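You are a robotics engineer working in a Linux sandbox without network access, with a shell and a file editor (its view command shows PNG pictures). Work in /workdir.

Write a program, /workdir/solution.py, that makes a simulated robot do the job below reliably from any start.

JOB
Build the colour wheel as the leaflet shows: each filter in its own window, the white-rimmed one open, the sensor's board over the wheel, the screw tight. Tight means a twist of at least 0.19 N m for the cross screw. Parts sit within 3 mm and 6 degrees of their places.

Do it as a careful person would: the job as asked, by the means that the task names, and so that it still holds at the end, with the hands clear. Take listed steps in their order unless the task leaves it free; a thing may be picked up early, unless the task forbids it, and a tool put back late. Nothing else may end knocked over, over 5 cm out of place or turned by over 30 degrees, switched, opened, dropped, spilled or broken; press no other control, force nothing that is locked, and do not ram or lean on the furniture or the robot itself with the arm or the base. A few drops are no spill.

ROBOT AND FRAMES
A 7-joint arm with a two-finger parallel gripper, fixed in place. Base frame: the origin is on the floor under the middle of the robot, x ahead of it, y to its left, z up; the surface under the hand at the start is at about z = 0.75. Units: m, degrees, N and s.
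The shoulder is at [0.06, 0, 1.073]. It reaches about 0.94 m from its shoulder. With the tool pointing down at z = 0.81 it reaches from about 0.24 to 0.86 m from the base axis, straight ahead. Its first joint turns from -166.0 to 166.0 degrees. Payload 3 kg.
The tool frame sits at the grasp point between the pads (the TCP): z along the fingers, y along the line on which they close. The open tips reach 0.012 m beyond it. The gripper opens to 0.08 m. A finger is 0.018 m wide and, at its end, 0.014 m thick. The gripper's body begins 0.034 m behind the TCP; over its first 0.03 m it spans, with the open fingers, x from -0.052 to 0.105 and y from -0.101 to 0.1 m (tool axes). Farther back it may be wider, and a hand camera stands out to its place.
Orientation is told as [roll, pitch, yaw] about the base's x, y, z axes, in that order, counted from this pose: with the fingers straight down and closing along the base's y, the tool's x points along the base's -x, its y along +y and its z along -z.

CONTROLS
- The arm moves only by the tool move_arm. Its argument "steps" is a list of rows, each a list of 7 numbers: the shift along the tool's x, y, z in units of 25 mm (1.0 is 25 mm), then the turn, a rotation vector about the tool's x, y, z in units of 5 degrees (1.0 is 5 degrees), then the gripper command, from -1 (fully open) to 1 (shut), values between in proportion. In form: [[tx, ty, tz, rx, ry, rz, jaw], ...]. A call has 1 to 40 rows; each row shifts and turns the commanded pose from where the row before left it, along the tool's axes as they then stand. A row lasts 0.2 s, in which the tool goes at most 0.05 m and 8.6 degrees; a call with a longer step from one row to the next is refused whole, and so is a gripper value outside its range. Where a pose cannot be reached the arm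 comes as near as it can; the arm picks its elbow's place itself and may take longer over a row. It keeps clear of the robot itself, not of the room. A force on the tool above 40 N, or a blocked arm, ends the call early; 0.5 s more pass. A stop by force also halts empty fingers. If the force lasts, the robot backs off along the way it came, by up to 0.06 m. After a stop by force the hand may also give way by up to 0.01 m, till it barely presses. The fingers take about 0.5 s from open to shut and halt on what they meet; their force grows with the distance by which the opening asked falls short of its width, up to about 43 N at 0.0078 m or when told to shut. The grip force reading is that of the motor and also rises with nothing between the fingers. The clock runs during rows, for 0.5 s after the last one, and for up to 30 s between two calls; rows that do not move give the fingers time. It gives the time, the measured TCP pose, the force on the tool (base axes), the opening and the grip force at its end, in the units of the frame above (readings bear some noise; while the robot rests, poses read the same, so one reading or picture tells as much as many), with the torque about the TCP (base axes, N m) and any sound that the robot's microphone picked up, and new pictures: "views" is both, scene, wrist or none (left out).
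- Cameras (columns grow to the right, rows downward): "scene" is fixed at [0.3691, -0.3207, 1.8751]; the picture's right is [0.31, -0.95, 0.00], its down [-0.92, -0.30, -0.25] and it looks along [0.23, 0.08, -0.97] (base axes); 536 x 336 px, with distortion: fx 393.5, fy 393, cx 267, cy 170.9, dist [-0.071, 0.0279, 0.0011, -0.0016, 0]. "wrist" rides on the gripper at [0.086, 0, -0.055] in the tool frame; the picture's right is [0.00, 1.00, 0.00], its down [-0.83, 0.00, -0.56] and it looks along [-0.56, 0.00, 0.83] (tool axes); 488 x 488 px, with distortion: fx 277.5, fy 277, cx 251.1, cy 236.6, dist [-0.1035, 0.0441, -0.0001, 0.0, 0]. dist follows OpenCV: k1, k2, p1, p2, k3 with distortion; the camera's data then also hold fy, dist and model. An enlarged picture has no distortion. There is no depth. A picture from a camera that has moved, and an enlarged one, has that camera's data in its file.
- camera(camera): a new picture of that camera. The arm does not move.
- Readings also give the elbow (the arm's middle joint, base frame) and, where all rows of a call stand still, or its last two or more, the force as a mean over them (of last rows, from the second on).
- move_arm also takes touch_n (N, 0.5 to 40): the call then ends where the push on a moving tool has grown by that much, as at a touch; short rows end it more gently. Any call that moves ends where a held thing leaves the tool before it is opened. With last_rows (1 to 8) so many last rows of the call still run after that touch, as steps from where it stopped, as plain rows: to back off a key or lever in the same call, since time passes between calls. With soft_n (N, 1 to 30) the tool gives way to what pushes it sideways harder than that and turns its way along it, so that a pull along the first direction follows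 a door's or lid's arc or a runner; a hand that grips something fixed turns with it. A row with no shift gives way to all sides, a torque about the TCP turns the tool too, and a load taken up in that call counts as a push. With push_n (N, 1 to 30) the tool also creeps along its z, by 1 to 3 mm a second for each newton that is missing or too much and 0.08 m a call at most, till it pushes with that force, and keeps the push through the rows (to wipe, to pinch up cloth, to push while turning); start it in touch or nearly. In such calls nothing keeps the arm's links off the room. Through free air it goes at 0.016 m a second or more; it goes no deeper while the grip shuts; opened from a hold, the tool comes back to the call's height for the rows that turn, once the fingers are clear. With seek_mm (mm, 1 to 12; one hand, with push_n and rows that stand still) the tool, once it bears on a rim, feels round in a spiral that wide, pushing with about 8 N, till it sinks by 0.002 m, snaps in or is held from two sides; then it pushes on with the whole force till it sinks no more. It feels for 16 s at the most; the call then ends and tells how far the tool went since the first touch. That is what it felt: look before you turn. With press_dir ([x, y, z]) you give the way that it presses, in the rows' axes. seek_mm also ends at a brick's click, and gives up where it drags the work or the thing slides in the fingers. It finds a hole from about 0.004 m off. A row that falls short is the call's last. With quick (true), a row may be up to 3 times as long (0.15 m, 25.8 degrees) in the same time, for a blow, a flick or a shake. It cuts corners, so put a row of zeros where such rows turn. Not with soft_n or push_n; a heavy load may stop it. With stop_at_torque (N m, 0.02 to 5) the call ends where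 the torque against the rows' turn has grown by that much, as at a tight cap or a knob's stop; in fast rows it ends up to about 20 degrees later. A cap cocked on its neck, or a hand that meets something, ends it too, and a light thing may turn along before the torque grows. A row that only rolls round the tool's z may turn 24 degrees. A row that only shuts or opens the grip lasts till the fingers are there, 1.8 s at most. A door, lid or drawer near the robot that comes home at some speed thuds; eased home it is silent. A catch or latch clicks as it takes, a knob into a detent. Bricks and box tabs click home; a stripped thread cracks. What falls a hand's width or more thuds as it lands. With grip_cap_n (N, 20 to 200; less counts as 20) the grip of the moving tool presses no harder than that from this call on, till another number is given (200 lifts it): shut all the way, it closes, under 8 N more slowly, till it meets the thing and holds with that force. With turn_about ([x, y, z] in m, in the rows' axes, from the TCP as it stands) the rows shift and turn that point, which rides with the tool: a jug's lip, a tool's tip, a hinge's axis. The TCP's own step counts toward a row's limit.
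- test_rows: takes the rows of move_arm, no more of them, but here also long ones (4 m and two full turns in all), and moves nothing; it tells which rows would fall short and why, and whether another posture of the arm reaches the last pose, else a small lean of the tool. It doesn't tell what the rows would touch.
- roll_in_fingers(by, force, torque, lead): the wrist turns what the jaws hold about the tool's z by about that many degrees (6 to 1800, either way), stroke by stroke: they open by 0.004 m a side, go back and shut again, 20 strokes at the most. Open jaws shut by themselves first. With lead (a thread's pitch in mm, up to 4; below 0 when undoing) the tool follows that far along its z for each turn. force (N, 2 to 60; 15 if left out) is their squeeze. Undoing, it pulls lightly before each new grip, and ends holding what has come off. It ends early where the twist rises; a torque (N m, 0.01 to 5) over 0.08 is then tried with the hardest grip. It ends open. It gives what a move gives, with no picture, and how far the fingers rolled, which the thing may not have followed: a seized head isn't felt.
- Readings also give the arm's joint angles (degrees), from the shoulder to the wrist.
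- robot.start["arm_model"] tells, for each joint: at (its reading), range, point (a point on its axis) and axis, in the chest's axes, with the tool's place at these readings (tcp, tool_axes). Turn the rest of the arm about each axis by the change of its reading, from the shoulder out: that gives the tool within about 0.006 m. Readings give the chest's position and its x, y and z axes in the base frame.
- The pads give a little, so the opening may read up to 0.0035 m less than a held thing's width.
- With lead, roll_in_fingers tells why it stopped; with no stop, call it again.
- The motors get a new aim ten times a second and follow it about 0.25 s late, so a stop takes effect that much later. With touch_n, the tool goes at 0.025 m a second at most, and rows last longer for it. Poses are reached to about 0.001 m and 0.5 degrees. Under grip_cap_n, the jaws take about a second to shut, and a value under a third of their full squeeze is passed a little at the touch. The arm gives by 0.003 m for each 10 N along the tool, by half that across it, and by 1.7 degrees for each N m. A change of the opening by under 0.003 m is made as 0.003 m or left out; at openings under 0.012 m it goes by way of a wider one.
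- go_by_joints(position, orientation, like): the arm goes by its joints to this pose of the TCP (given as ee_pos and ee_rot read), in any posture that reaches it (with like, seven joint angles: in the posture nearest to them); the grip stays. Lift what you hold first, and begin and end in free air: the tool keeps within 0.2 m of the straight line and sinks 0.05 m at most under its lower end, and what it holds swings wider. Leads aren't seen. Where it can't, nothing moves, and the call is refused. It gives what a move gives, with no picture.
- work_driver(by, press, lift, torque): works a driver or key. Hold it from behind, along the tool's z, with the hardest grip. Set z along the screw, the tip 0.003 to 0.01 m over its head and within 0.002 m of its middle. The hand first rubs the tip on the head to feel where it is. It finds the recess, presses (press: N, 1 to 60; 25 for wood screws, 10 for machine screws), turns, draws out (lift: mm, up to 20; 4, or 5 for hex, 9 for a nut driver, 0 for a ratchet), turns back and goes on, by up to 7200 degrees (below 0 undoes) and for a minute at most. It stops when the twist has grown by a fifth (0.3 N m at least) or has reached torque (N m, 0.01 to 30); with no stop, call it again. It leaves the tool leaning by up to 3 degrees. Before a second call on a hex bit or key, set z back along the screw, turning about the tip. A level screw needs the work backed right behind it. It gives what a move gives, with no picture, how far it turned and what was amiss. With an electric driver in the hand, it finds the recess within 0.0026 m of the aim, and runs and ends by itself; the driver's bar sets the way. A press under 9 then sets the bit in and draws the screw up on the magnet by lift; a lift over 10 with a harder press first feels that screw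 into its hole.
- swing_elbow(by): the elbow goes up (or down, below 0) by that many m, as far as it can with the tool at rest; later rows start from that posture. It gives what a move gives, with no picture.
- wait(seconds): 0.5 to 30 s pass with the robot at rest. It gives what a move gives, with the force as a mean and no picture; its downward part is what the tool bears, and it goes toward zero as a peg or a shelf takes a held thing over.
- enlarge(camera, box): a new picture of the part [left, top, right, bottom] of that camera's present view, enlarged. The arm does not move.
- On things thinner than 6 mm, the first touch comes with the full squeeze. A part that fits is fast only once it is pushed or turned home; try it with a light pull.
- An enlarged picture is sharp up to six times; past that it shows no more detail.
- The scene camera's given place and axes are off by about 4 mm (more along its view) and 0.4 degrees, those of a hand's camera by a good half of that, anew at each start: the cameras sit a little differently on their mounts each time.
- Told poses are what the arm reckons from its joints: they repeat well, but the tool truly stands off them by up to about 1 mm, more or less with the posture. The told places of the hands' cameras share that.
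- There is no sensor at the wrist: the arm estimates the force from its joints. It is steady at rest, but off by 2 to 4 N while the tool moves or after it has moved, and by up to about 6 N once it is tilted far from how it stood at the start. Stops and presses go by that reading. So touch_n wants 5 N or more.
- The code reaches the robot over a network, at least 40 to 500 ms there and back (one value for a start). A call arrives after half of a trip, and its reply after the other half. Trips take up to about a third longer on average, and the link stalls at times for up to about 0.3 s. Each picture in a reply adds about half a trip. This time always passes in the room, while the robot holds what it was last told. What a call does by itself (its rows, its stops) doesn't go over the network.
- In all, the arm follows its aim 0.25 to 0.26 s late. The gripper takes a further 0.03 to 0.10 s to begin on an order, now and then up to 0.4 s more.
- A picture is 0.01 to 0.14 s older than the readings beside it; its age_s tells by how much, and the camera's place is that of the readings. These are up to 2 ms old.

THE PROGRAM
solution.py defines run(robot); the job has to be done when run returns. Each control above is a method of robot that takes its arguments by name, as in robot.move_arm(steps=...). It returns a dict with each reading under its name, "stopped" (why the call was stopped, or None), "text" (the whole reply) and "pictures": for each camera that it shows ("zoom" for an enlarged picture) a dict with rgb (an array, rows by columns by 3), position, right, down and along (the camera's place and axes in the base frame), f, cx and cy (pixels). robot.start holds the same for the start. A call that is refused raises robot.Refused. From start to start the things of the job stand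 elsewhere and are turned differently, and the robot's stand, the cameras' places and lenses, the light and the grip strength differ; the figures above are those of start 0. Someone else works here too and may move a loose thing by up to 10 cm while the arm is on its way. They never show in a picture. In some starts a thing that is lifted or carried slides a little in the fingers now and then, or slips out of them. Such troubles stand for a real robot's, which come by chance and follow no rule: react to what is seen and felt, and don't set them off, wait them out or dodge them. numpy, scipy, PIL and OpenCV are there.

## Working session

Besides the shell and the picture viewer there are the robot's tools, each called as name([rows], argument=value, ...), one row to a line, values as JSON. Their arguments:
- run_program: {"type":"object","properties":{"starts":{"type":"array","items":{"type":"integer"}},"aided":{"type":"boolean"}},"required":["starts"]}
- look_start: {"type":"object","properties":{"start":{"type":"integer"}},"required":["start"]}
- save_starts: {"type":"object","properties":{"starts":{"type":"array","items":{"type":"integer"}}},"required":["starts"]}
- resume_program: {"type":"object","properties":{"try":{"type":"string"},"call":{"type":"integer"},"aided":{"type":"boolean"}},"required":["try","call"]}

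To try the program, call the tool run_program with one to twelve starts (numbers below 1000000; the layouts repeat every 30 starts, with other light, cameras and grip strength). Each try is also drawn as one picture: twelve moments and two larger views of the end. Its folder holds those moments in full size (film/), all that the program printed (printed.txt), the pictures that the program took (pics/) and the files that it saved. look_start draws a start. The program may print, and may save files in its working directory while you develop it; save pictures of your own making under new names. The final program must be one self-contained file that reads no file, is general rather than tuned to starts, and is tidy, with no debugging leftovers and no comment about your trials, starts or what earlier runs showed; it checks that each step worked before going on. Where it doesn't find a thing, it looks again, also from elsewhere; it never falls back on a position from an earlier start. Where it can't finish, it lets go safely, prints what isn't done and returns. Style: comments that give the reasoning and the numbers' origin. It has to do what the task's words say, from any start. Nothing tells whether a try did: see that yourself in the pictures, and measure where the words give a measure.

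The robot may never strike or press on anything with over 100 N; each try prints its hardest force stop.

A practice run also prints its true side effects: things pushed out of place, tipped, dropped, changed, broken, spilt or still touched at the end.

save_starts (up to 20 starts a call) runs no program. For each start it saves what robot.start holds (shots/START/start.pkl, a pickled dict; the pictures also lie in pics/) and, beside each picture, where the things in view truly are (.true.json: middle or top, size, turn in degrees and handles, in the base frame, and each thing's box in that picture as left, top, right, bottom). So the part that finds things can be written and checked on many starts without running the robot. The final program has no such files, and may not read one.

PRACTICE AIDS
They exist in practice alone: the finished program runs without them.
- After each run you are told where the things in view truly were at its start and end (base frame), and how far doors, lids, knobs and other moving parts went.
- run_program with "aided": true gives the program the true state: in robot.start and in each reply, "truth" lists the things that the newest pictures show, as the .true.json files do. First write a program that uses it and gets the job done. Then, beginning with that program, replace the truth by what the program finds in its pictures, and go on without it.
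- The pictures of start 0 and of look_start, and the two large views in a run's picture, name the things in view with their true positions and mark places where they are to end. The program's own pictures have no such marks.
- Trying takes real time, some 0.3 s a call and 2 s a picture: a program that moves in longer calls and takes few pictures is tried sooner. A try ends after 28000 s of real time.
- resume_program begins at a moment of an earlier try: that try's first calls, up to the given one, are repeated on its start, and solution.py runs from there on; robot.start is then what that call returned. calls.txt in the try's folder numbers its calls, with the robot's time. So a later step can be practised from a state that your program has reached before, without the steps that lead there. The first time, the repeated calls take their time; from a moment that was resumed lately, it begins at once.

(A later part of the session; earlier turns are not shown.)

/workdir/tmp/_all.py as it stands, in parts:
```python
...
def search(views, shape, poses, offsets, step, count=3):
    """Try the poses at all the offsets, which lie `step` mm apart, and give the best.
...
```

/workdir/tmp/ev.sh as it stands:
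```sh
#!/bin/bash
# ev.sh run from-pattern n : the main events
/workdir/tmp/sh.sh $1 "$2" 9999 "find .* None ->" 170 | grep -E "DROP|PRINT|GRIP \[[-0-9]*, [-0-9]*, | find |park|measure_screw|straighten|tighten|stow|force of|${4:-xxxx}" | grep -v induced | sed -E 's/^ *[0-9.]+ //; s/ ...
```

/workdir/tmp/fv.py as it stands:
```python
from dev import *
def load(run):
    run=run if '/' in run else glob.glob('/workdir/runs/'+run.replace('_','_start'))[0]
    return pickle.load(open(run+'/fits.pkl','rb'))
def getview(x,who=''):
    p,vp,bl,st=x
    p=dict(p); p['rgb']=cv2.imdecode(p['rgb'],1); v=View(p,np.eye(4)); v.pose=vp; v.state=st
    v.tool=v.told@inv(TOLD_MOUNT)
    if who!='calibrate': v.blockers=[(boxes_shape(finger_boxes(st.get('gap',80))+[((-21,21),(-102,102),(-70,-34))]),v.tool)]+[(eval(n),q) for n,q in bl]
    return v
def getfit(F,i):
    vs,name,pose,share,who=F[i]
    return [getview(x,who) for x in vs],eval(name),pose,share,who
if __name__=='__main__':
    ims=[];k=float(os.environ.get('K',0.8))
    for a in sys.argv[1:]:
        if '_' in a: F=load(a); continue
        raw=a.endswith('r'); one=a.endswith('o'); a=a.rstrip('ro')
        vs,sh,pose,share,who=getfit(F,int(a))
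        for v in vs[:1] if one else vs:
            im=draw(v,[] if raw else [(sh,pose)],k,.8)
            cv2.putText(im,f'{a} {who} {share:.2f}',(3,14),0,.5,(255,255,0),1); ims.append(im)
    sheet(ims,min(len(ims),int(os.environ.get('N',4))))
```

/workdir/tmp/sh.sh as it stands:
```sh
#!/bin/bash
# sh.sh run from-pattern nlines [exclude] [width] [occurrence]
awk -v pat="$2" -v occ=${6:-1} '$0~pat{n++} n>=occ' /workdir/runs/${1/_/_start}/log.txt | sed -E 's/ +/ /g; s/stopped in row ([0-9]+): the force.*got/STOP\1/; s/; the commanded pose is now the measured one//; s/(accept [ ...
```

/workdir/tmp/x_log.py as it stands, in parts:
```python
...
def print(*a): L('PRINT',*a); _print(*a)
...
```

run_program(starts=[111,64,66,68,70,71,73,75,76,77])

```text
start 111: the program ran to its end; ended at 1198 s after 603 calls; force stops 0; side effects: none; picture: runs/041_start111/film.png
truly, at the start (base frame, m): shaft spacer middle [0.533, 0.57, 0.756], turned 69.0 degrees; wheel disc middle [0.332, 0.359, 0.757], turned 26.0 degrees; red filter middle [0.608, -0.016, 0.758], turned 49.0 degrees; orange filter middle [0.627, 0.532, 0.758], turned 176.0 degrees; yellow filter middle [0.712, 0.059, 0.758], turned -94.0 degrees; green filter middle [0.473, 0.241, 0.758], turned -111.0 degrees; teal filter middle [0.739, 0.22, 0.758], turned 172.0 degrees; blue filter middle [0.781, 0.175, 0.758], turned 138.0 degrees; purple filter middle [0.607, 0.215, 0.758], turned -166.0 degrees; pink filter middle [0.468, 0.319, 0.758], turned 100.0 degrees; retaining disc middle [0.444, 0.615, 0.756], turned 69.0 degrees; home sensor middle [0.308, 0.513, 0.764], turned 85.0 degrees; cooling fan middle [0.467, 0.759, 0.757], turned 153.0 degrees; cross screw middle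 [0.804, 0.126, 0.759], turned -62.0 degrees
truly, at the end (base frame, m): wheel disc middle [0.548, 0.406, 0.814], turned -46.0 degrees; red filter middle [0.542, 0.357, 0.813], turned 163.0 degrees; orange filter middle [0.576, 0.365, 0.813], turned -160.0 degrees; yellow filter middle [0.596, 0.393, 0.813], turned -59.0 degrees; green filter middle [0.593, 0.427, 0.813], turned -107.0 degrees; teal filter middle [0.569, 0.451, 0.813], turned -113.0 degrees; blue filter middle [0.535, 0.455, 0.813], turned 113.0 degrees; purple filter middle [0.507, 0.436, 0.813], turned -152.0 degrees; pink filter middle [0.498, 0.403, 0.813], turned 134.0 degrees; retaining disc middle [0.548, 0.406, 0.827], turned 53.0 degrees; home sensor middle [0.599, 0.344, 0.809], turned -45.0 degrees; cooling fan middle [0.656, 0.369, 0.803], turned 135.0 degrees; cross screw middle [0.548, 0.407, 0.828], turned -39.0 degrees; leaflet middle [0.762, 0.639, 0.883], turned -34.0 degrees; screw holder middle [0.745, 0.305, 0.758], turned -46.0 degrees; cross screwdriver middle [0.93, 0.28, 0.851], turned -31.0 degrees
wheel disc: it is no longer where it was
The colour wheel is built.

start 64: the program ran to its end; ended at 1064 s after 541 calls; force stops 0; side effects: none; picture: runs/041_start64/film.png
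truly, at the start (base frame, m): shaft spacer middle [0.618, 0.539, 0.756], turned -161.0 degrees; wheel disc middle [0.289, 0.785, 0.757], turned 52.0 degrees; red filter middle [0.694, 0.179, 0.758], turned 179.0 degrees; orange filter middle [0.633, 0.227, 0.758], turned -56.0 degrees; yellow filter middle [0.542, 0.374, 0.758], turned -122.0 degrees; green filter middle [0.404, 0.307, 0.758], turned 137.0 degrees; teal filter middle [0.658, 0.326, 0.758], turned -65.0 degrees; blue filter middle [0.401, 0.397, 0.758], turned 28.0 degrees; purple filter middle [0.635, 0.386, 0.758], turned -156.0 degrees; pink filter middle [0.416, 0.696, 0.758], turned 85.0 degrees; retaining disc middle [0.55, 0.601, 0.756], turned 67.0 degrees; home sensor middle [0.15, 0.834, 0.764], turned 70.0 degrees; cooling fan middle [0.143, 0.64, 0.757], turned 147.0 degrees; cross screwdriver middle [0.755, 0.351, 0.851], turned -44.0 degrees; screw holder middle [0.605, 0.449, 0.758], turned -45.0 degrees
truly, at the end (base frame, m): wheel disc middle [0.407, 0.548, 0.814], turned -45.0 degrees; red filter middle [0.403, 0.498, 0.813], turned -83.0 degrees; orange filter middle [0.436, 0.506, 0.813], turned 70.0 degrees; yellow filter middle [0.456, 0.534, 0.813], turned -128.0 degrees; green filter middle [0.453, 0.568, 0.813], turned 152.0 degrees; teal filter middle [0.428, 0.593, 0.813], turned 110.0 degrees; blue filter middle [0.394, 0.596, 0.813], turned -18.0 degrees; purple filter middle [0.366, 0.576, 0.813], turned -31.0 degrees; pink filter middle [0.357, 0.543, 0.813], turned 80.0 degrees; retaining disc middle [0.407, 0.548, 0.827], turned 114.0 degrees; home sensor middle [0.457, 0.485, 0.809], turned -45.0 degrees; cooling fan middle [0.515, 0.51, 0.802], turned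 135.0 degrees; cross screw middle [0.407, 0.548, 0.828], turned 120.0 degrees; leaflet middle [0.639, 0.763, 0.883], turned -43.0 degrees; screw holder middle [0.605, 0.449, 0.758], turned -45.0 degrees; cross screwdriver middle [0.755, 0.351, 0.851], turned -48.0 degrees
cross screw: it does not sit in the fingers as it was gripped
The colour wheel is built.

start 66: the program ran to its end; ended at 1645 s after 822 calls; force stops 0; side effects: none; picture: runs/041_start66/film.png
truly, at the start (base frame, m): shaft spacer middle [0.468, 0.682, 0.756], turned 144.0 degrees; wheel disc middle [0.219, 0.466, 0.757], turned 40.0 degrees; red filter middle [0.769, 0.071, 0.758], turned -154.0 degrees; orange filter middle [0.786, 0.189, 0.758], turned 95.0 degrees; yellow filter middle [0.385, 0.266, 0.758], turned -18.0 degrees; green filter middle [0.447, 0.308, 0.758], turned 13.0 degrees; teal filter middle [0.557, 0.187, 0.758], turned -27.0 degrees; blue filter middle [0.563, 0.281, 0.758], turned -31.0 degrees; purple filter middle [0.38, 0.351, 0.758], turned -150.0 degrees; pink filter middle [0.589, 0.09, 0.758], turned 25.0 degrees; retaining disc middle [0.335, 0.71, 0.756], turned 31.0 degrees; home sensor middle [0.354, 0.546, 0.764], turned -38.0 degrees; cooling fan middle [0.158, 0.621, 0.757], turned 129.0 degrees; cross screw middle [0.641, 0.288, 0.759], turned -15.0 degrees
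truly, at the end (base frame, m): wheel disc middle [0.477, 0.477, 0.814], turned -45.0 degrees; red filter middle [0.473, 0.427, 0.813], turned -49.0 degrees; orange filter middle [0.506, 0.437, 0.813], turned 105.0 degrees; yellow filter middle [0.525, 0.464, 0.813], turned -3.0 degrees; green filter middle [0.522, 0.499, 0.813], turned 28.0 degrees; teal filter middle [0.498, 0.522, 0.813], turned 48.0 degrees; blue filter middle [0.465, 0.526, 0.813], turned -57.0 degrees; purple filter middle [0.436, 0.507, 0.813], turned -116.0 degrees; pink filter middle [0.427, 0.473, 0.813], turned -62.0 degrees; retaining disc middle [0.478, 0.477, 0.827], turned 19.0 degrees; home sensor middle [0.528, 0.415, 0.809], turned -45.0 degrees; cooling fan middle [0.586, 0.44, 0.803], turned 45.0 degrees; cross screw middle [0.477, 0.477, 0.828], turned 67.0 degrees; screw holder middle [0.667, 0.37, 0.758], turned -51.0 degrees; leaflet middle [0.716, 0.728, 0.883], turned -33.0 degrees; tool block middle [0.816, 0.399, 0.785], turned -46.0 degrees
wheel disc: stopped in row 7: the held thing left the tool; the commanded pose is now the measured one
orange filter: it is not on its seat
screwdriver: the arm cannot bring it to the tool block as it is held
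screwdriver: the arm cannot bring it to the tool block as it is held
screwdriver: the hand met something in its way
screwdriver: the arm cannot bring it to the tool block as it is held
screwdriver: the arm cannot bring it to the tool block as it is held
screwdriver: it is not in the fingers
The screwdriver is not back in its block.
The colour wheel is built.

start 68: the program ran to its end; ended at 1191 s after 562 calls; force stops 0; side effects: none; picture: runs/041_start68/film.png
truly, at the start (base frame, m): shaft spacer middle [0.831, -0.089, 0.756], turned 148.0 degrees; wheel disc middle [0.461, -0.093, 0.757], turned 20.0 degrees; red filter middle [0.408, -0.251, 0.758], turned -25.0 degrees; orange filter middle [0.837, -0.28, 0.758], turned 65.0 degrees; yellow filter middle [0.724, -0.395, 0.758], turned 15.0 degrees; green filter middle [0.646, -0.396, 0.758], turned -148.0 degrees; teal filter middle [0.612, -0.585, 0.758], turned 82.0 degrees; blue filter middle [0.513, -0.351, 0.758], turned 163.0 degrees; purple filter middle [0.639, -0.34, 0.758], turned 140.0 degrees; pink filter middle [0.497, -0.271, 0.758], turned -99.0 degrees; retaining disc middle [0.782, 0.133, 0.756], turned -33.0 degrees; home sensor middle [0.695, 0.081, 0.764], turned -152.0 degrees; cooling fan middle [0.821, -0.026, 0.757], turned -140.0 degrees; cross screw middle [0.791, -0.082, 0.759], turned 178.0 degrees
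truly, at the end (base frame, m): wheel disc middle [0.675, -0.1, 0.814], turned -90.0 degrees; red filter middle [0.637, -0.132, 0.813], turned -25.0 degrees; orange filter middle [0.667, -0.149, 0.813], turned 66.0 degrees; yellow filter middle [0.7, -0.142, 0.813], turned 45.0 degrees; green filter middle [0.722, -0.116, 0.813], turned -157.0 degrees; teal filter middle [0.722, -0.082, 0.813], turned 172.0 degrees; blue filter middle [0.699, -0.056, 0.813], turned -177.0 degrees; purple filter middle [0.666, -0.05, 0.813], turned 150.0 degrees; pink filter middle [0.636, -0.067, 0.813], turned -69.0 degrees; retaining disc middle [0.675, -0.1, 0.827], turned -53.0 degrees; home sensor middle [0.667, -0.18, 0.809], turned -90.0 degrees; cooling fan middle [0.725, -0.203, 0.803], turned -180.0 degrees; cross screw middle [0.675, -0.1, 0.828], turned -8.0 degrees; leaflet middle [0.994, -0.068, 0.883], turned -89.0 degrees; screw holder middle [0.741, -0.309, 0.758], turned -91.0 degrees; cross screwdriver middle [0.788, -0.489, 0.851], turned -69.0 degrees
The colour wheel is built.

start 70: the program ran to its end; ended at 1065 s after 563 calls; force stops 0; side effects: none; picture: runs/041_start70/film.png
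truly, at the start (base frame, m): shaft spacer middle [0.823, -0.206, 0.756], turned -131.0 degrees; wheel disc middle [0.465, -0.042, 0.757], turned -164.0 degrees; red filter middle [0.661, -0.313, 0.758], turned -27.0 degrees; orange filter middle [0.499, -0.434, 0.758], turned -83.0 degrees; yellow filter middle [0.654, -0.367, 0.758], turned -20.0 degrees; green filter middle [0.651, -0.55, 0.758], turned 14.0 degrees; teal filter middle [0.456, -0.168, 0.758], turned 78.0 degrees; blue filter middle [0.581, -0.532, 0.758], turned -81.0 degrees; purple filter middle [0.844, -0.137, 0.758], turned 179.0 degrees; pink filter middle [0.865, 0.003, 0.758], turned -31.0 degrees; retaining disc middle [0.852, 0.121, 0.756], turned -159.0 degrees; home sensor middle [0.771, 0.078, 0.764], turned 170.0 degrees; cooling fan middle [0.527, 0.244, 0.757], turned 9.0 degrees; cross screw middle [0.711, -0.464, 0.759], turned -17.0 degrees
truly, at the end (base frame, m): wheel disc middle [0.675, -0.1, 0.814], turned -91.0 degrees; red filter middle [0.636, -0.131, 0.813], turned -79.0 degrees; orange filter middle [0.665, -0.149, 0.813], turned -54.0 degrees; yellow filter middle [0.699, -0.144, 0.813], turned -32.0 degrees; green filter middle [0.722, -0.119, 0.813], turned 43.0 degrees; teal filter middle [0.722, -0.084, 0.813], turned 7.0 degrees; blue filter middle [0.701, -0.058, 0.813], turned -52.0 degrees; purple filter middle [0.667, -0.051, 0.813], turned -51.0 degrees; pink filter middle [0.637, -0.068, 0.813], turned -32.0 degrees; retaining disc middle [0.675, -0.1, 0.827], turned -171.0 degrees; home sensor middle [0.667, -0.18, 0.809], turned -90.0 degrees; cooling fan middle [0.725, -0.203, 0.803], turned -90.0 degrees; cross screw middle [0.675, -0.1, 0.828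], turned -12.0 degrees; screw holder middle [0.739, -0.309, 0.758], turned -89.0 degrees; leaflet middle [1.035, -0.081, 0.883], turned -88.0 degrees; cross screwdriver middle [0.834, -0.436, 0.851], turned -150.0 degrees
The colour wheel is built.

start 71: the program ran to its end; ended at 568 s after 467 calls; force stops 0; side effects: none; picture: runs/041_start71/film.png
truly, at the start (base frame, m): shaft spacer middle [0.733, 0.252, 0.756], turned -131.0 degrees; wheel disc middle [0.538, 0.358, 0.757], turned 89.0 degrees; red filter middle [0.631, -0.174, 0.758], turned -98.0 degrees; orange filter middle [0.806, -0.011, 0.758], turned 84.0 degrees; yellow filter middle [0.352, -0.238, 0.758], turned 99.0 degrees; green filter middle [0.765, 0.07, 0.758], turned 133.0 degrees; teal filter middle [0.5, -0.061, 0.758], turned 51.0 degrees; blue filter middle [0.441, -0.098, 0.758], turned 29.0 degrees; purple filter middle [0.6, -0.245, 0.758], turned 125.0 degrees; pink filter middle [0.489, 0.113, 0.758], turned -129.0 degrees; retaining disc middle [0.675, 0.448, 0.756], turned 64.0 degrees; home sensor middle [0.786, 0.339, 0.764], turned 90.0 degrees; cooling fan middle [0.691, 0.561, 0.757], turned -24.0 degrees
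truly, at the end (base frame, m): wheel disc middle [0.625, 0.15, 0.814], turned -91.0 degrees; red filter middle [0.586, 0.118, 0.813], turned 49.0 degrees; orange filter middle [0.616, 0.1, 0.813], turned 34.0 degrees; yellow filter middle [0.649, 0.106, 0.813], turned -82.0 degrees; green filter middle [0.672, 0.131, 0.813], turned -179.0 degrees; teal filter middle [0.672, 0.166, 0.813], turned -41.0 degrees; blue filter middle [0.651, 0.192, 0.813], turned 28.0 degrees; purple filter middle [0.617, 0.199, 0.813], turned -58.0 degrees; pink filter middle [0.588, 0.182, 0.813], turned -80.0 degrees; retaining disc middle [0.675, 0.448, 0.756], turned 64.0 degrees; home sensor middle [0.786, 0.339, 0.764], turned 90.0 degrees; cooling fan middle [0.691, 0.561, 0.757], turned -24.0 degrees; cross screw middle [0.492, -0.125, 0.759], turned -154.0 degrees; screw holder middle [0.695, -0.06, 0.758], turned -90.0 degrees; leaflet middle [0.972, 0.101, 0.883], turned -83.0 degrees; cross screwdriver middle [0.737, -0.204, 0.851], turned -68.0 degrees
retaining disc: the hand cannot get at it
retaining disc: the hand cannot get at it
retaining disc: the hand cannot get at it
retaining disc: the hand cannot get at it
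retaining disc: the hand cannot get at it
retaining disc: the hand cannot get at it
Stopped: gave up on the retaining disc
Not done: the retaining disc is not on its seat; the cross screw is not on its seat; the cooling fan is not on its seat; the home sensor is not on its seat; the screw is not tight; the wheel is not turned straight.

start 73: the program ran to its end; ended at 691 s after 284 calls; force stops 0; side effects: none; picture: runs/041_start73/film.png
truly, at the start (base frame, m): shaft spacer middle [0.661, 0.535, 0.756], turned -33.0 degrees; wheel disc middle [0.35, 0.288, 0.757], turned 148.0 degrees; red filter middle [0.57, 0.201, 0.758], turned 100.0 degrees; orange filter middle [0.725, -0.059, 0.758], turned -27.0 degrees; yellow filter middle [0.864, 0.134, 0.758], turned 65.0 degrees; green filter middle [0.463, 0.213, 0.758], turned 153.0 degrees; teal filter middle [0.709, 0.175, 0.758], turned -70.0 degrees; blue filter middle [0.806, 0.163, 0.758], turned 140.0 degrees; purple filter middle [0.776, 0.058, 0.758], turned -155.0 degrees; pink filter middle [0.84, 0.242, 0.758], turned 120.0 degrees; retaining disc middle [0.333, 0.626, 0.756], turned 79.0 degrees; home sensor middle [0.397, 0.697, 0.764], turned -22.0 degrees; cooling fan middle [0.501, 0.604, 0.757], turned 31.0 degrees; cross screw middle [0.634, 0.189, 0.759], turned -105.0 degrees
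truly, at the end (base frame, m): wheel disc middle [0.583, 0.371, 0.814], turned -45.0 degrees; red filter middle [0.579, 0.322, 0.813], turned 46.0 degrees; orange filter middle [0.612, 0.331, 0.813], turned 13.0 degrees; yellow filter middle [0.631, 0.359, 0.813], turned 121.0 degrees; green filter middle [0.628, 0.392, 0.813], turned 157.0 degrees; teal filter middle [0.709, 0.175, 0.758], turned -70.0 degrees; blue filter middle [0.806, 0.163, 0.758], turned 140.0 degrees; purple filter middle [0.776, 0.058, 0.758], turned -155.0 degrees; pink filter middle [0.84, 0.242, 0.758], turned 120.0 degrees; retaining disc middle [0.333, 0.626, 0.756], turned 79.0 degrees; home sensor middle [0.397, 0.697, 0.764], turned -22.0 degrees; cooling fan middle [0.501, 0.604, 0.757], turned 31.0 degrees; cross screw middle [0.634, 0.189, 0.759], turned -105.0 degrees; screw holder middle [0.781, 0.272, 0.758], turned -45.0 degrees; leaflet middle [0.82, 0.614, 0.883], turned -49.0 degrees; cross screwdriver middle [0.929, 0.199, 0.851], turned -23.0 degrees
wheel disc: it is not in the fingers
pink filter: it is no longer where it was
pink filter: it is no longer where it was
pink filter: it is no longer where it was
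pink filter: it is no longer where it was
pink filter: it is no longer where it was
pink filter: it is no longer where it was
Stopped: gave up on the pink filter
Not done: the pink filter is not on its seat; the purple filter is not on its seat; the blue filter is not on its seat; the teal filter is not on its seat; the retaining disc is not on its seat; the cross screw is not on its seat; the cooling fan is not on its seat; the home sensor is not on its seat; the screw is not tight; the wheel is not turned straight.

start 75: the program ran to its end; ended at 1145 s after 543 calls; force stops 0; side effects: none; picture: runs/041_start75/film.png
truly, at the start (base frame, m): shaft spacer middle [0.773, 0.324, 0.756], turned 12.0 degrees; wheel disc middle [0.584, 0.136, 0.757], turned 155.0 degrees; red filter middle [0.618, -0.337, 0.758], turned 160.0 degrees; orange filter middle [0.634, -0.271, 0.758], turned 46.0 degrees; yellow filter middle [0.452, -0.5, 0.758], turned 136.0 degrees; green filter middle [0.782, -0.115, 0.758], turned -173.0 degrees; teal filter middle [0.512, -0.375, 0.758], turned -168.0 degrees; blue filter middle [0.4, -0.249, 0.758], turned 88.0 degrees; purple filter middle [0.58, -0.238, 0.758], turned 91.0 degrees; pink filter middle [0.515, -0.146, 0.758], turned 49.0 degrees; retaining disc middle [0.751, 0.104, 0.756], turned 126.0 degrees; home sensor middle [0.788, 0.242, 0.764], turned -69.0 degrees; cooling fan middle [0.461, 0.272, 0.757], turned -5.0 degrees; cross screw middle [0.492, -0.023, 0.759], turned 80.0 degrees
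truly, at the end (base frame, m): wheel disc middle [0.625, -0.05, 0.814], turned -89.0 degrees; red filter middle [0.587, -0.083, 0.813], turned -176.0 degrees; orange filter middle [0.617, -0.1, 0.813], turned -13.0 degrees; yellow filter middle [0.651, -0.092, 0.813], turned 178.0 degrees; green filter middle [0.672, -0.066, 0.813], turned -150.0 degrees; teal filter middle [0.671, -0.032, 0.813], turned -66.0 degrees; blue filter middle [0.648, -0.006, 0.813], turned 109.0 degrees; purple filter middle [0.615, -0.001, 0.813], turned -147.0 degrees; pink filter middle [0.585, -0.019, 0.813], turned 90.0 degrees; retaining disc middle [0.625, -0.05, 0.827], turned 114.0 degrees; home sensor middle [0.617, -0.13, 0.809], turned -90.0 degrees; cooling fan middle [0.675, -0.153, 0.803], turned -90.0 degrees; cross screw middle [0.625, -0.05, 0.828], turned 100.0 degrees; leaflet middle [0.963, -0.072, 0.883], turned -98.0 degrees; screw holder middle [0.695, -0.26, 0.758], turned -90.0 degrees; cross screwdriver middle [0.726, -0.412, 0.851], turned -109.0 degrees
red filter: it is no longer where it was
The colour wheel is built.

start 76: the program ran to its end; ended at 1320 s after 655 calls; force stops 0; side effects: none; picture: runs/041_start76/film.png
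truly, at the start (base frame, m): shaft spacer middle [0.263, 0.638, 0.756], turned 49.0 degrees; wheel disc middle [0.241, 0.449, 0.757], turned 122.0 degrees; red filter middle [0.532, 0.21, 0.758], turned 11.0 degrees; orange filter middle [0.658, 0.295, 0.758], turned -129.0 degrees; yellow filter middle [0.778, 0.247, 0.758], turned 63.0 degrees; green filter middle [0.755, 0.191, 0.758], turned 92.0 degrees; teal filter middle [0.698, 0.032, 0.758], turned -47.0 degrees; blue filter middle [0.717, 0.487, 0.758], turned 167.0 degrees; purple filter middle [0.596, 0.27, 0.758], turned -64.0 degrees; pink filter middle [0.402, 0.319, 0.758], turned -15.0 degrees; retaining disc middle [0.488, 0.636, 0.756], turned -8.0 degrees; home sensor middle [0.29, 0.677, 0.764], turned -162.0 degrees; cooling fan middle [0.349, 0.737, 0.757], turned -109.0 degrees; cross screw middle [0.662, 0.503, 0.759], turned -32.0 degrees
truly, at the end (base frame, m): wheel disc middle [0.513, 0.442, 0.814], turned -46.0 degrees; red filter middle [0.508, 0.391, 0.813], turned -6.0 degrees; orange filter middle [0.541, 0.4, 0.813], turned 175.0 degrees; yellow filter middle [0.561, 0.428, 0.813], turned 90.0 degrees; green filter middle [0.558, 0.462, 0.813], turned 126.0 degrees; teal filter middle [0.535, 0.487, 0.813], turned 38.0 degrees; blue filter middle [0.5, 0.49, 0.813], turned -108.0 degrees; purple filter middle [0.473, 0.471, 0.813], turned -70.0 degrees; pink filter middle [0.463, 0.437, 0.813], turned 14.0 degrees; retaining disc middle [0.513, 0.442, 0.827], turned -20.0 degrees; home sensor middle [0.564, 0.38, 0.809], turned -45.0 degrees; cooling fan middle [0.621, 0.404, 0.803], turned -135.0 degrees; cross screw middle [0.513, 0.442, 0.828], turned -9.0 degrees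; cross screwdriver middle [0.8, 0.39, 0.851], turned -70.0 degrees; screw holder middle [0.71, 0.341, 0.758], turned -44.0 degrees; leaflet middle [0.737, 0.712, 0.883], turned -40.0 degrees
wheel disc: it does not stay straight
The colour wheel is built.

start 77: the program ran to its end; ended at 1574 s after 867 calls; force stops 0; side effects: none; picture: runs/041_start77/film.png
truly, at the start (base frame, m): shaft spacer middle [0.478, 0.634, 0.756], turned -159.0 degrees; wheel disc middle [0.283, 0.544, 0.757], turned -47.0 degrees; red filter middle [0.48, 0.224, 0.758], turned 148.0 degrees; orange filter middle [0.691, 0.453, 0.758], turned 178.0 degrees; yellow filter middle [0.422, 0.36, 0.758], turned 156.0 degrees; green filter middle [0.774, 0.284, 0.758], turned -31.0 degrees; teal filter middle [0.754, 0.232, 0.758], turned 117.0 degrees; blue filter middle [0.671, 0.052, 0.758], turned -69.0 degrees; purple filter middle [0.62, 0.218, 0.758], turned 146.0 degrees; pink filter middle [0.352, 0.373, 0.758], turned 35.0 degrees; retaining disc middle [0.427, 0.717, 0.756], turned -41.0 degrees; home sensor middle [0.284, 0.757, 0.764], turned 2.0 degrees; cooling fan middle [0.389, 0.609, 0.757], turned -18.0 degrees; cross screw middle [0.617, 0.573, 0.759], turned 36.0 degrees; screw holder middle [0.675, 0.378, 0.758], turned -45.0 degrees; cross screwdriver middle [0.779, 0.4, 0.851], turned -44.0 degrees
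truly, at the end (base frame, m): wheel disc middle [0.478, 0.477, 0.814], turned -46.0 degrees; red filter middle [0.473, 0.427, 0.813], turned -126.0 degrees; orange filter middle [0.506, 0.436, 0.813], turned -130.0 degrees; yellow filter middle [0.526, 0.463, 0.813], turned 179.0 degrees; green filter middle [0.523, 0.497, 0.813], turned -47.0 degrees; teal filter middle [0.5, 0.522, 0.813], turned -169.0 degrees; blue filter middle [0.466, 0.526, 0.813], turned -43.0 degrees; purple filter middle [0.438, 0.506, 0.813], turned -49.0 degrees; pink filter middle [0.428, 0.473, 0.813], turned 69.0 degrees; retaining disc middle [0.477, 0.477, 0.827], turned -34.0 degrees; home sensor middle [0.529, 0.415, 0.809], turned -45.0 degrees; cooling fan middle [0.585, 0.44, 0.802], turned -135.0 degrees; cross screw middle [0.477, 0.477, 0.828], turned 38.0 degrees; cross screwdriver middle [0.781, 0.398, 0.851], turned -70.0 degrees; leaflet middle [0.677, 0.72, 0.883], turned -39.0 degrees; screw holder middle [0.671, 0.37, 0.758], turned -47.0 degrees
wheel disc: stopped in row 4: the held thing left the tool; the commanded pose is now the measured one
orange filter: stopped in row 9: the held thing left the tool; the commanded pose is now the measured one
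orange filter: it is not on its seat
screwdriver: the arm cannot bring it to the tool block as it is held
screwdriver: the arm cannot bring it to the tool block as it is held
screwdriver: the arm cannot bring it to the tool block as it is held
screwdriver: the arm cannot bring it to the tool block as it is held
screwdriver: the arm cannot bring it to the tool block as it is held
The colour wheel is built.
```

```bash
cd /workdir; tmp/sh.sh 041_71 ">>> install retain" 9 "fit#" 260 | sed -E 's/test .*would fall/test/' | tail -7; grep -B12 -m1 ">>> install retain" runs/041_start71/log.txt | grep " move " | sed -E 's/ +/ /g' | tail -2 | cut -c1-200; echo;  tmp/sh.sh 041_73 ">>> install pink" 30 "xxx" 160 | grep -E "GRIP|confirm" | head -4
```

```text
 480.7 c307 recognise retaining disc (671.5 444.9 750.0) -> [674.68 449.48 750.00 0.00 0.00 0.00]
 480.7 c307 find retaining disc None -> [674.68 449.48 750.00 0.00 0.00 0.00]
 480.7 c307 accept retaining disc  -> False off [-299.42 50.34 -71.95 0.10 0.01 90.08]
 480.7 c308 test short: row 1, 2, 3, 4, 5 (row 1: joint 1 at its end (1 is at the shoulder); short by 0.052 m and 9.0 degrees; another posture of th
 480.7 c309 test short: row 1, 2, 3, 4, 5 (row 1: joint 1 at its end (1 is at the shoulder); short by 0.054 m and 11.0 degrees; another posture of t
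 480.7 c310 test short: row 1, 2, 3, 4, 5 (row 1: joint 1 at its end (1 is at the shoulder); short by 0.047 m and 7.0 degrees; another posture of th
 480.7 c311 test short: row 1, 2, 3, 4, 5 (row 1: joint 1 at its end (1 is at the shoulder); short by 0.055 m and 13.0 degrees; another posture of t
 477.9 c303 move 18 (663.6 160.0 1075.9) (0.1 14.8 14.9) F (-1.1 -0.9 -0.1) gap 80.0 J 148 -42 -112 82 -33 96 20

 426.2 c214 choose_grip ,,, -> GRIP [180, -8] twist 117.77 spare 9.00 clear 4.84
 437.6 c216 fit#76 confirm FILTERS["pink"].shape 0.77 [840.39 241.53 750.48 0.00 0.00 0.00]
```

```bash
cd /workdir; cat > tmp/t_j.py <<'EOF'
import sys,glob,re,numpy as np
for f in sorted(sum([glob.glob('/workdir/runs/%s*/log.txt'%a) for a in sys.argv[1:]],[])):
    R=[]
    for l in open(f):
        if ' move ' in l:
            p=list(map(float,re.search(r'\(([-\d. ]+)\)',l)[1].split())); J=list(map(float,l.split(' J ')[-1].split())); R.append([J[0]-np.degrees(np.arctan2(p[1],p[0]-60)),J[1],J[2],p[2]])
    R=np.array(R); print(f[23:-8],'%d/%d/%d'%tuple(np.percentile(abs(R[:,0]),[50,90,100])),'first',R[:2,0].astype(int),end='; ')
EOF
python3 tmp/t_j.py 04; echo; grep " move " runs/041_start71/log.txt | head -5 | sed -E 's/ +/ /g; s/F .* J/J/'; cd tmp; K=.7 python3 fv.py 041_73 76 76r 75r
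```

```text
60 10/26/63 first [37 27]; 62 9/24/35 first [-17  -3]; 63 15/24/36 first [ 3 -9]; 65 9/28/41 first [ 3 -6]; 81 10/24/54 first [ 0 14]; 82 13/27/42 first [-17  -6]; 86 20/38/63 first [ 1 17]; 89 8/17/42 first [17  4]; 111 11/23/61 first [-3 12]; 64 10/26/35 first [13  0]; 66 15/40/57 first [15  2]; 68 4/12/24 first [24 13]; 70 9/24/43 first [17  4]; 71 119/137/157 first [-5  5]; 73 9/20/49 first [-7  3]; 75 13/35/53 first [ 2 12]; 76 12/28/44 first [-9  3]; 77 18/25/42 first [18  2]; 
 3.2 c2 move 11 (348.3 492.0 1074.7) (-0.3 15.0 59.6) J 54 13 6 99 -2 83 1
 5.9 c4 move 9 (540.4 308.0 1074.7) (0.2 14.8 33.0) J 38 13 -6 99 1 83 -1
 8.5 c6 move 9 (627.6 57.3 1075.2) (0.2 15.2 5.7) J 25 14 -22 98 5 84 -3
 11.4 c8 move 9 (591.6 -205.2 1075.7) (-0.3 15.1 -21.2) J 8 15 -33 98 7 84 -5
 14.2 c10 move 9 (442.2 -424.4 1075.5) (0.0 14.9 -47.9) J -8 18 -46 98 11 84 -8
```

View /workdir/tmp/a.png

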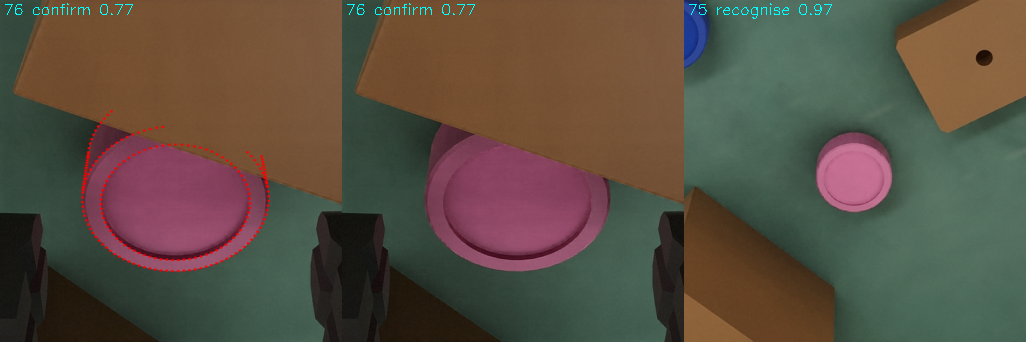

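```bash
cd /workdir; for r in 66 77; do tmp/ev.sh 041_$r ">>> tighten" 200 "> None .* gap|test .*short" | grep -vE "fit#|stow" | sed -E 's/test .*would fall/test/; s/measure_held -> None/held/' | cut -c1-130 | awk 'NR<4||/tighten ->/{on=NR>=4; print; next} on' | head -14; echo; done;  tmp/sh.sh 041_76 ">>> straighten" 999 | grep "accept wheel" | awk '{printf $NF" "}'
```

```text
c435 >>> tighten
c442 GRIP [120, 26, 0, 0, 0, 0] twist 1.6 spare 9.6 clear 26.0
c457 held [-71.7 -0.6 -152.8 -26.8 15.4 -117.4] gap 27.4
c514 tighten -> None
c518 held [-0.6 1.0 -165.1 0.9 0.0 -119.8] gap 29.9
c540 held [-43.9 -0.8 -161.9 -16.1 8.9 -119.3] gap 29.5
c541 test short: row 4 (row 4: the arm is stretched
c542 test short: row 4 (row 4: the arm is stretched
c543 test short: row 3 (row 3: the arm is stretched
c544 test short: row 5 (row 5: the arm is stretched
c544 PRINT screwdriver: the arm cannot bring it to the tool block as it is held
c546 test short: row 4 (row 4: the arm is stretched
c547 test short: row 4 (row 4: the arm is stretched
c548 test short: row 3 (row 3: the arm is stretched

c442 >>> tighten
c449 GRIP [300, 14, 0, 0, 0, 0] twist 1.8 spare 16.1 clear 26.0
c463 held [-38.6 0.2 -163.6 6.9 11.8 59.7] gap 27.5
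c525 tighten -> None
c529 held [3.3 1.4 -164.5 -0.8 -2.4 60.1] gap 30.7
c554 held [-20.0 0.6 -165.5 3.3 5.3 59.8] gap 30.4
c555 test short: row 4 (row 4: the arm is stretched
c556 test short: row 4, 5 (row 4: the arm is stretc
c557 test short: row 3 (row 3: the arm is stretched
c557 PRINT screwdriver: the arm cannot bring it to the tool block as it is held
c559 test short: row 4 (row 4: the arm is stretched
c560 test short: row 4 (row 4: the arm is stretched
c561 test short: row 3 (row 3: the arm is stretched
c565 held [-20.7 0.5 -164.9 3.5 5.7 59.8] gap 30.4

-6.22] -5.28] -4.25] -3.20] -2.03] -0.55] -0.54] -0.51] 
```

```bash
cd /workdir; for d in runs/04*; do echo -n "${d#*start}:"; grep "accept wheel.*True" $d/log.txt | head -3 | awk '{printf " "$NF}' | tr -d ']'; echo -n "; "; done; echo; tmp/sh.sh 041_76 ">>> straighten" 999 | grep "touch_n': 8" | cut -c1-130; grep -h "measure_screw" runs/041_start76/log.txt;  grep -h "measure_below WHEEL" runs/041_start76/log.txt | awk '{printf " "$NF}'; grep -h " work " runs/041_start76/log.txt | sed -E 's/ +/ /g' | cut -c100-330
```

```text
60: -0.55 0.04 -3.02; 62: 0.20 2.14 2.15; 63: -0.29 1.56 1.38; 65: -0.08 -0.47 -0.40; 81: -0.13 1.69 2.33; 82: -0.39 1.74 1.58; 86: -0.31 -1.97 -2.42; 89: -0.11 3.09 3.10; 111: 0.20 -0.58 -0.86; 64: -0.27 -2.66 -2.97; 66: -0.16 -3.11 -3.30; 68: -0.02 0.37 0.21; 70: -0.05 1.64 -0.73; 71: 0.45 -1.27 -1.20; 73: -0.23 0.38; 75: 2.88 3.30 1.21; 76: -3.57 -3.97 -6.22; 77: -0.03 -3.83 -3.56; 
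1135.7 c593 move 17 {'touch_n': 8} (480.2 396.0 827.4) (-0.1 -0.1 147.7) F (-4.4 1.8 1.3) gap 0.0 STOP16 J 18 30 25 120 -22 34 -90
1166.2 c603 move 17 {'touch_n': 8} (481.5 394.7 827.1) (0.0 -0.2 150.7) F (-5.8 1.8 2.0) gap 0.0 STOP15 J 13 31 29 120 -26 35 -90
1197.2 c613 move 17 {'touch_n': 8} (482.0 394.2 827.4) (-0.2 -0.2 151.6) F (-5.6 2.2 3.5) gap 0.0 STOP15 J 11 32 32 120 -28 35 -90
1229.2 c623 move 17 {'touch_n': 8} (483.5 394.2 826.8) (-0.3 -0.3 152.3) F (-5.1 2.5 1.5) gap 0.0 STOP16 J 9 33 34 120 -30 36 -90
1260.2 c633 move 17 {'touch_n': 8} (485.1 393.3 827.0) (-0.2 -0.3 153.2) F (-9.9 3.4 3.4) gap 0.0 J 7 33 35 119 -31 36 -90
 605.4 c354   fit#101 measure_screw DISC.shape 0.68 [512.54 442.22 822.17 0.23 -0.01 -44.91]
 605.4 c354 measure_screw -> 2.29
 986.2 c503   fit#129 measure_screw DISC.shape 0.67 [512.28 442.44 821.73 0.23 -0.01 -44.91]
 986.2 c503 measure_screw -> 5.83
 -48.26] -48.24] -47.87] -47.89] -47.54] -48.23] -48.25] -48.59].0 -34.3) F (-2.0 0.0 -0.6) gap 27.2 turned: 849.0 J 44 18 0 104 -0 58 79
2 21.7) F (-2.7 0.8 3.0) gap 27.2 turned: 526.0 | stopped: the twist has grown J 34 18 11 105 -4 56 25
3 14.5) F (-2.8 1.6 1.5) gap 27.2 turned: 5.0 | stopped: the twist has grown J 36 19 10 104 -4 58 32
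```

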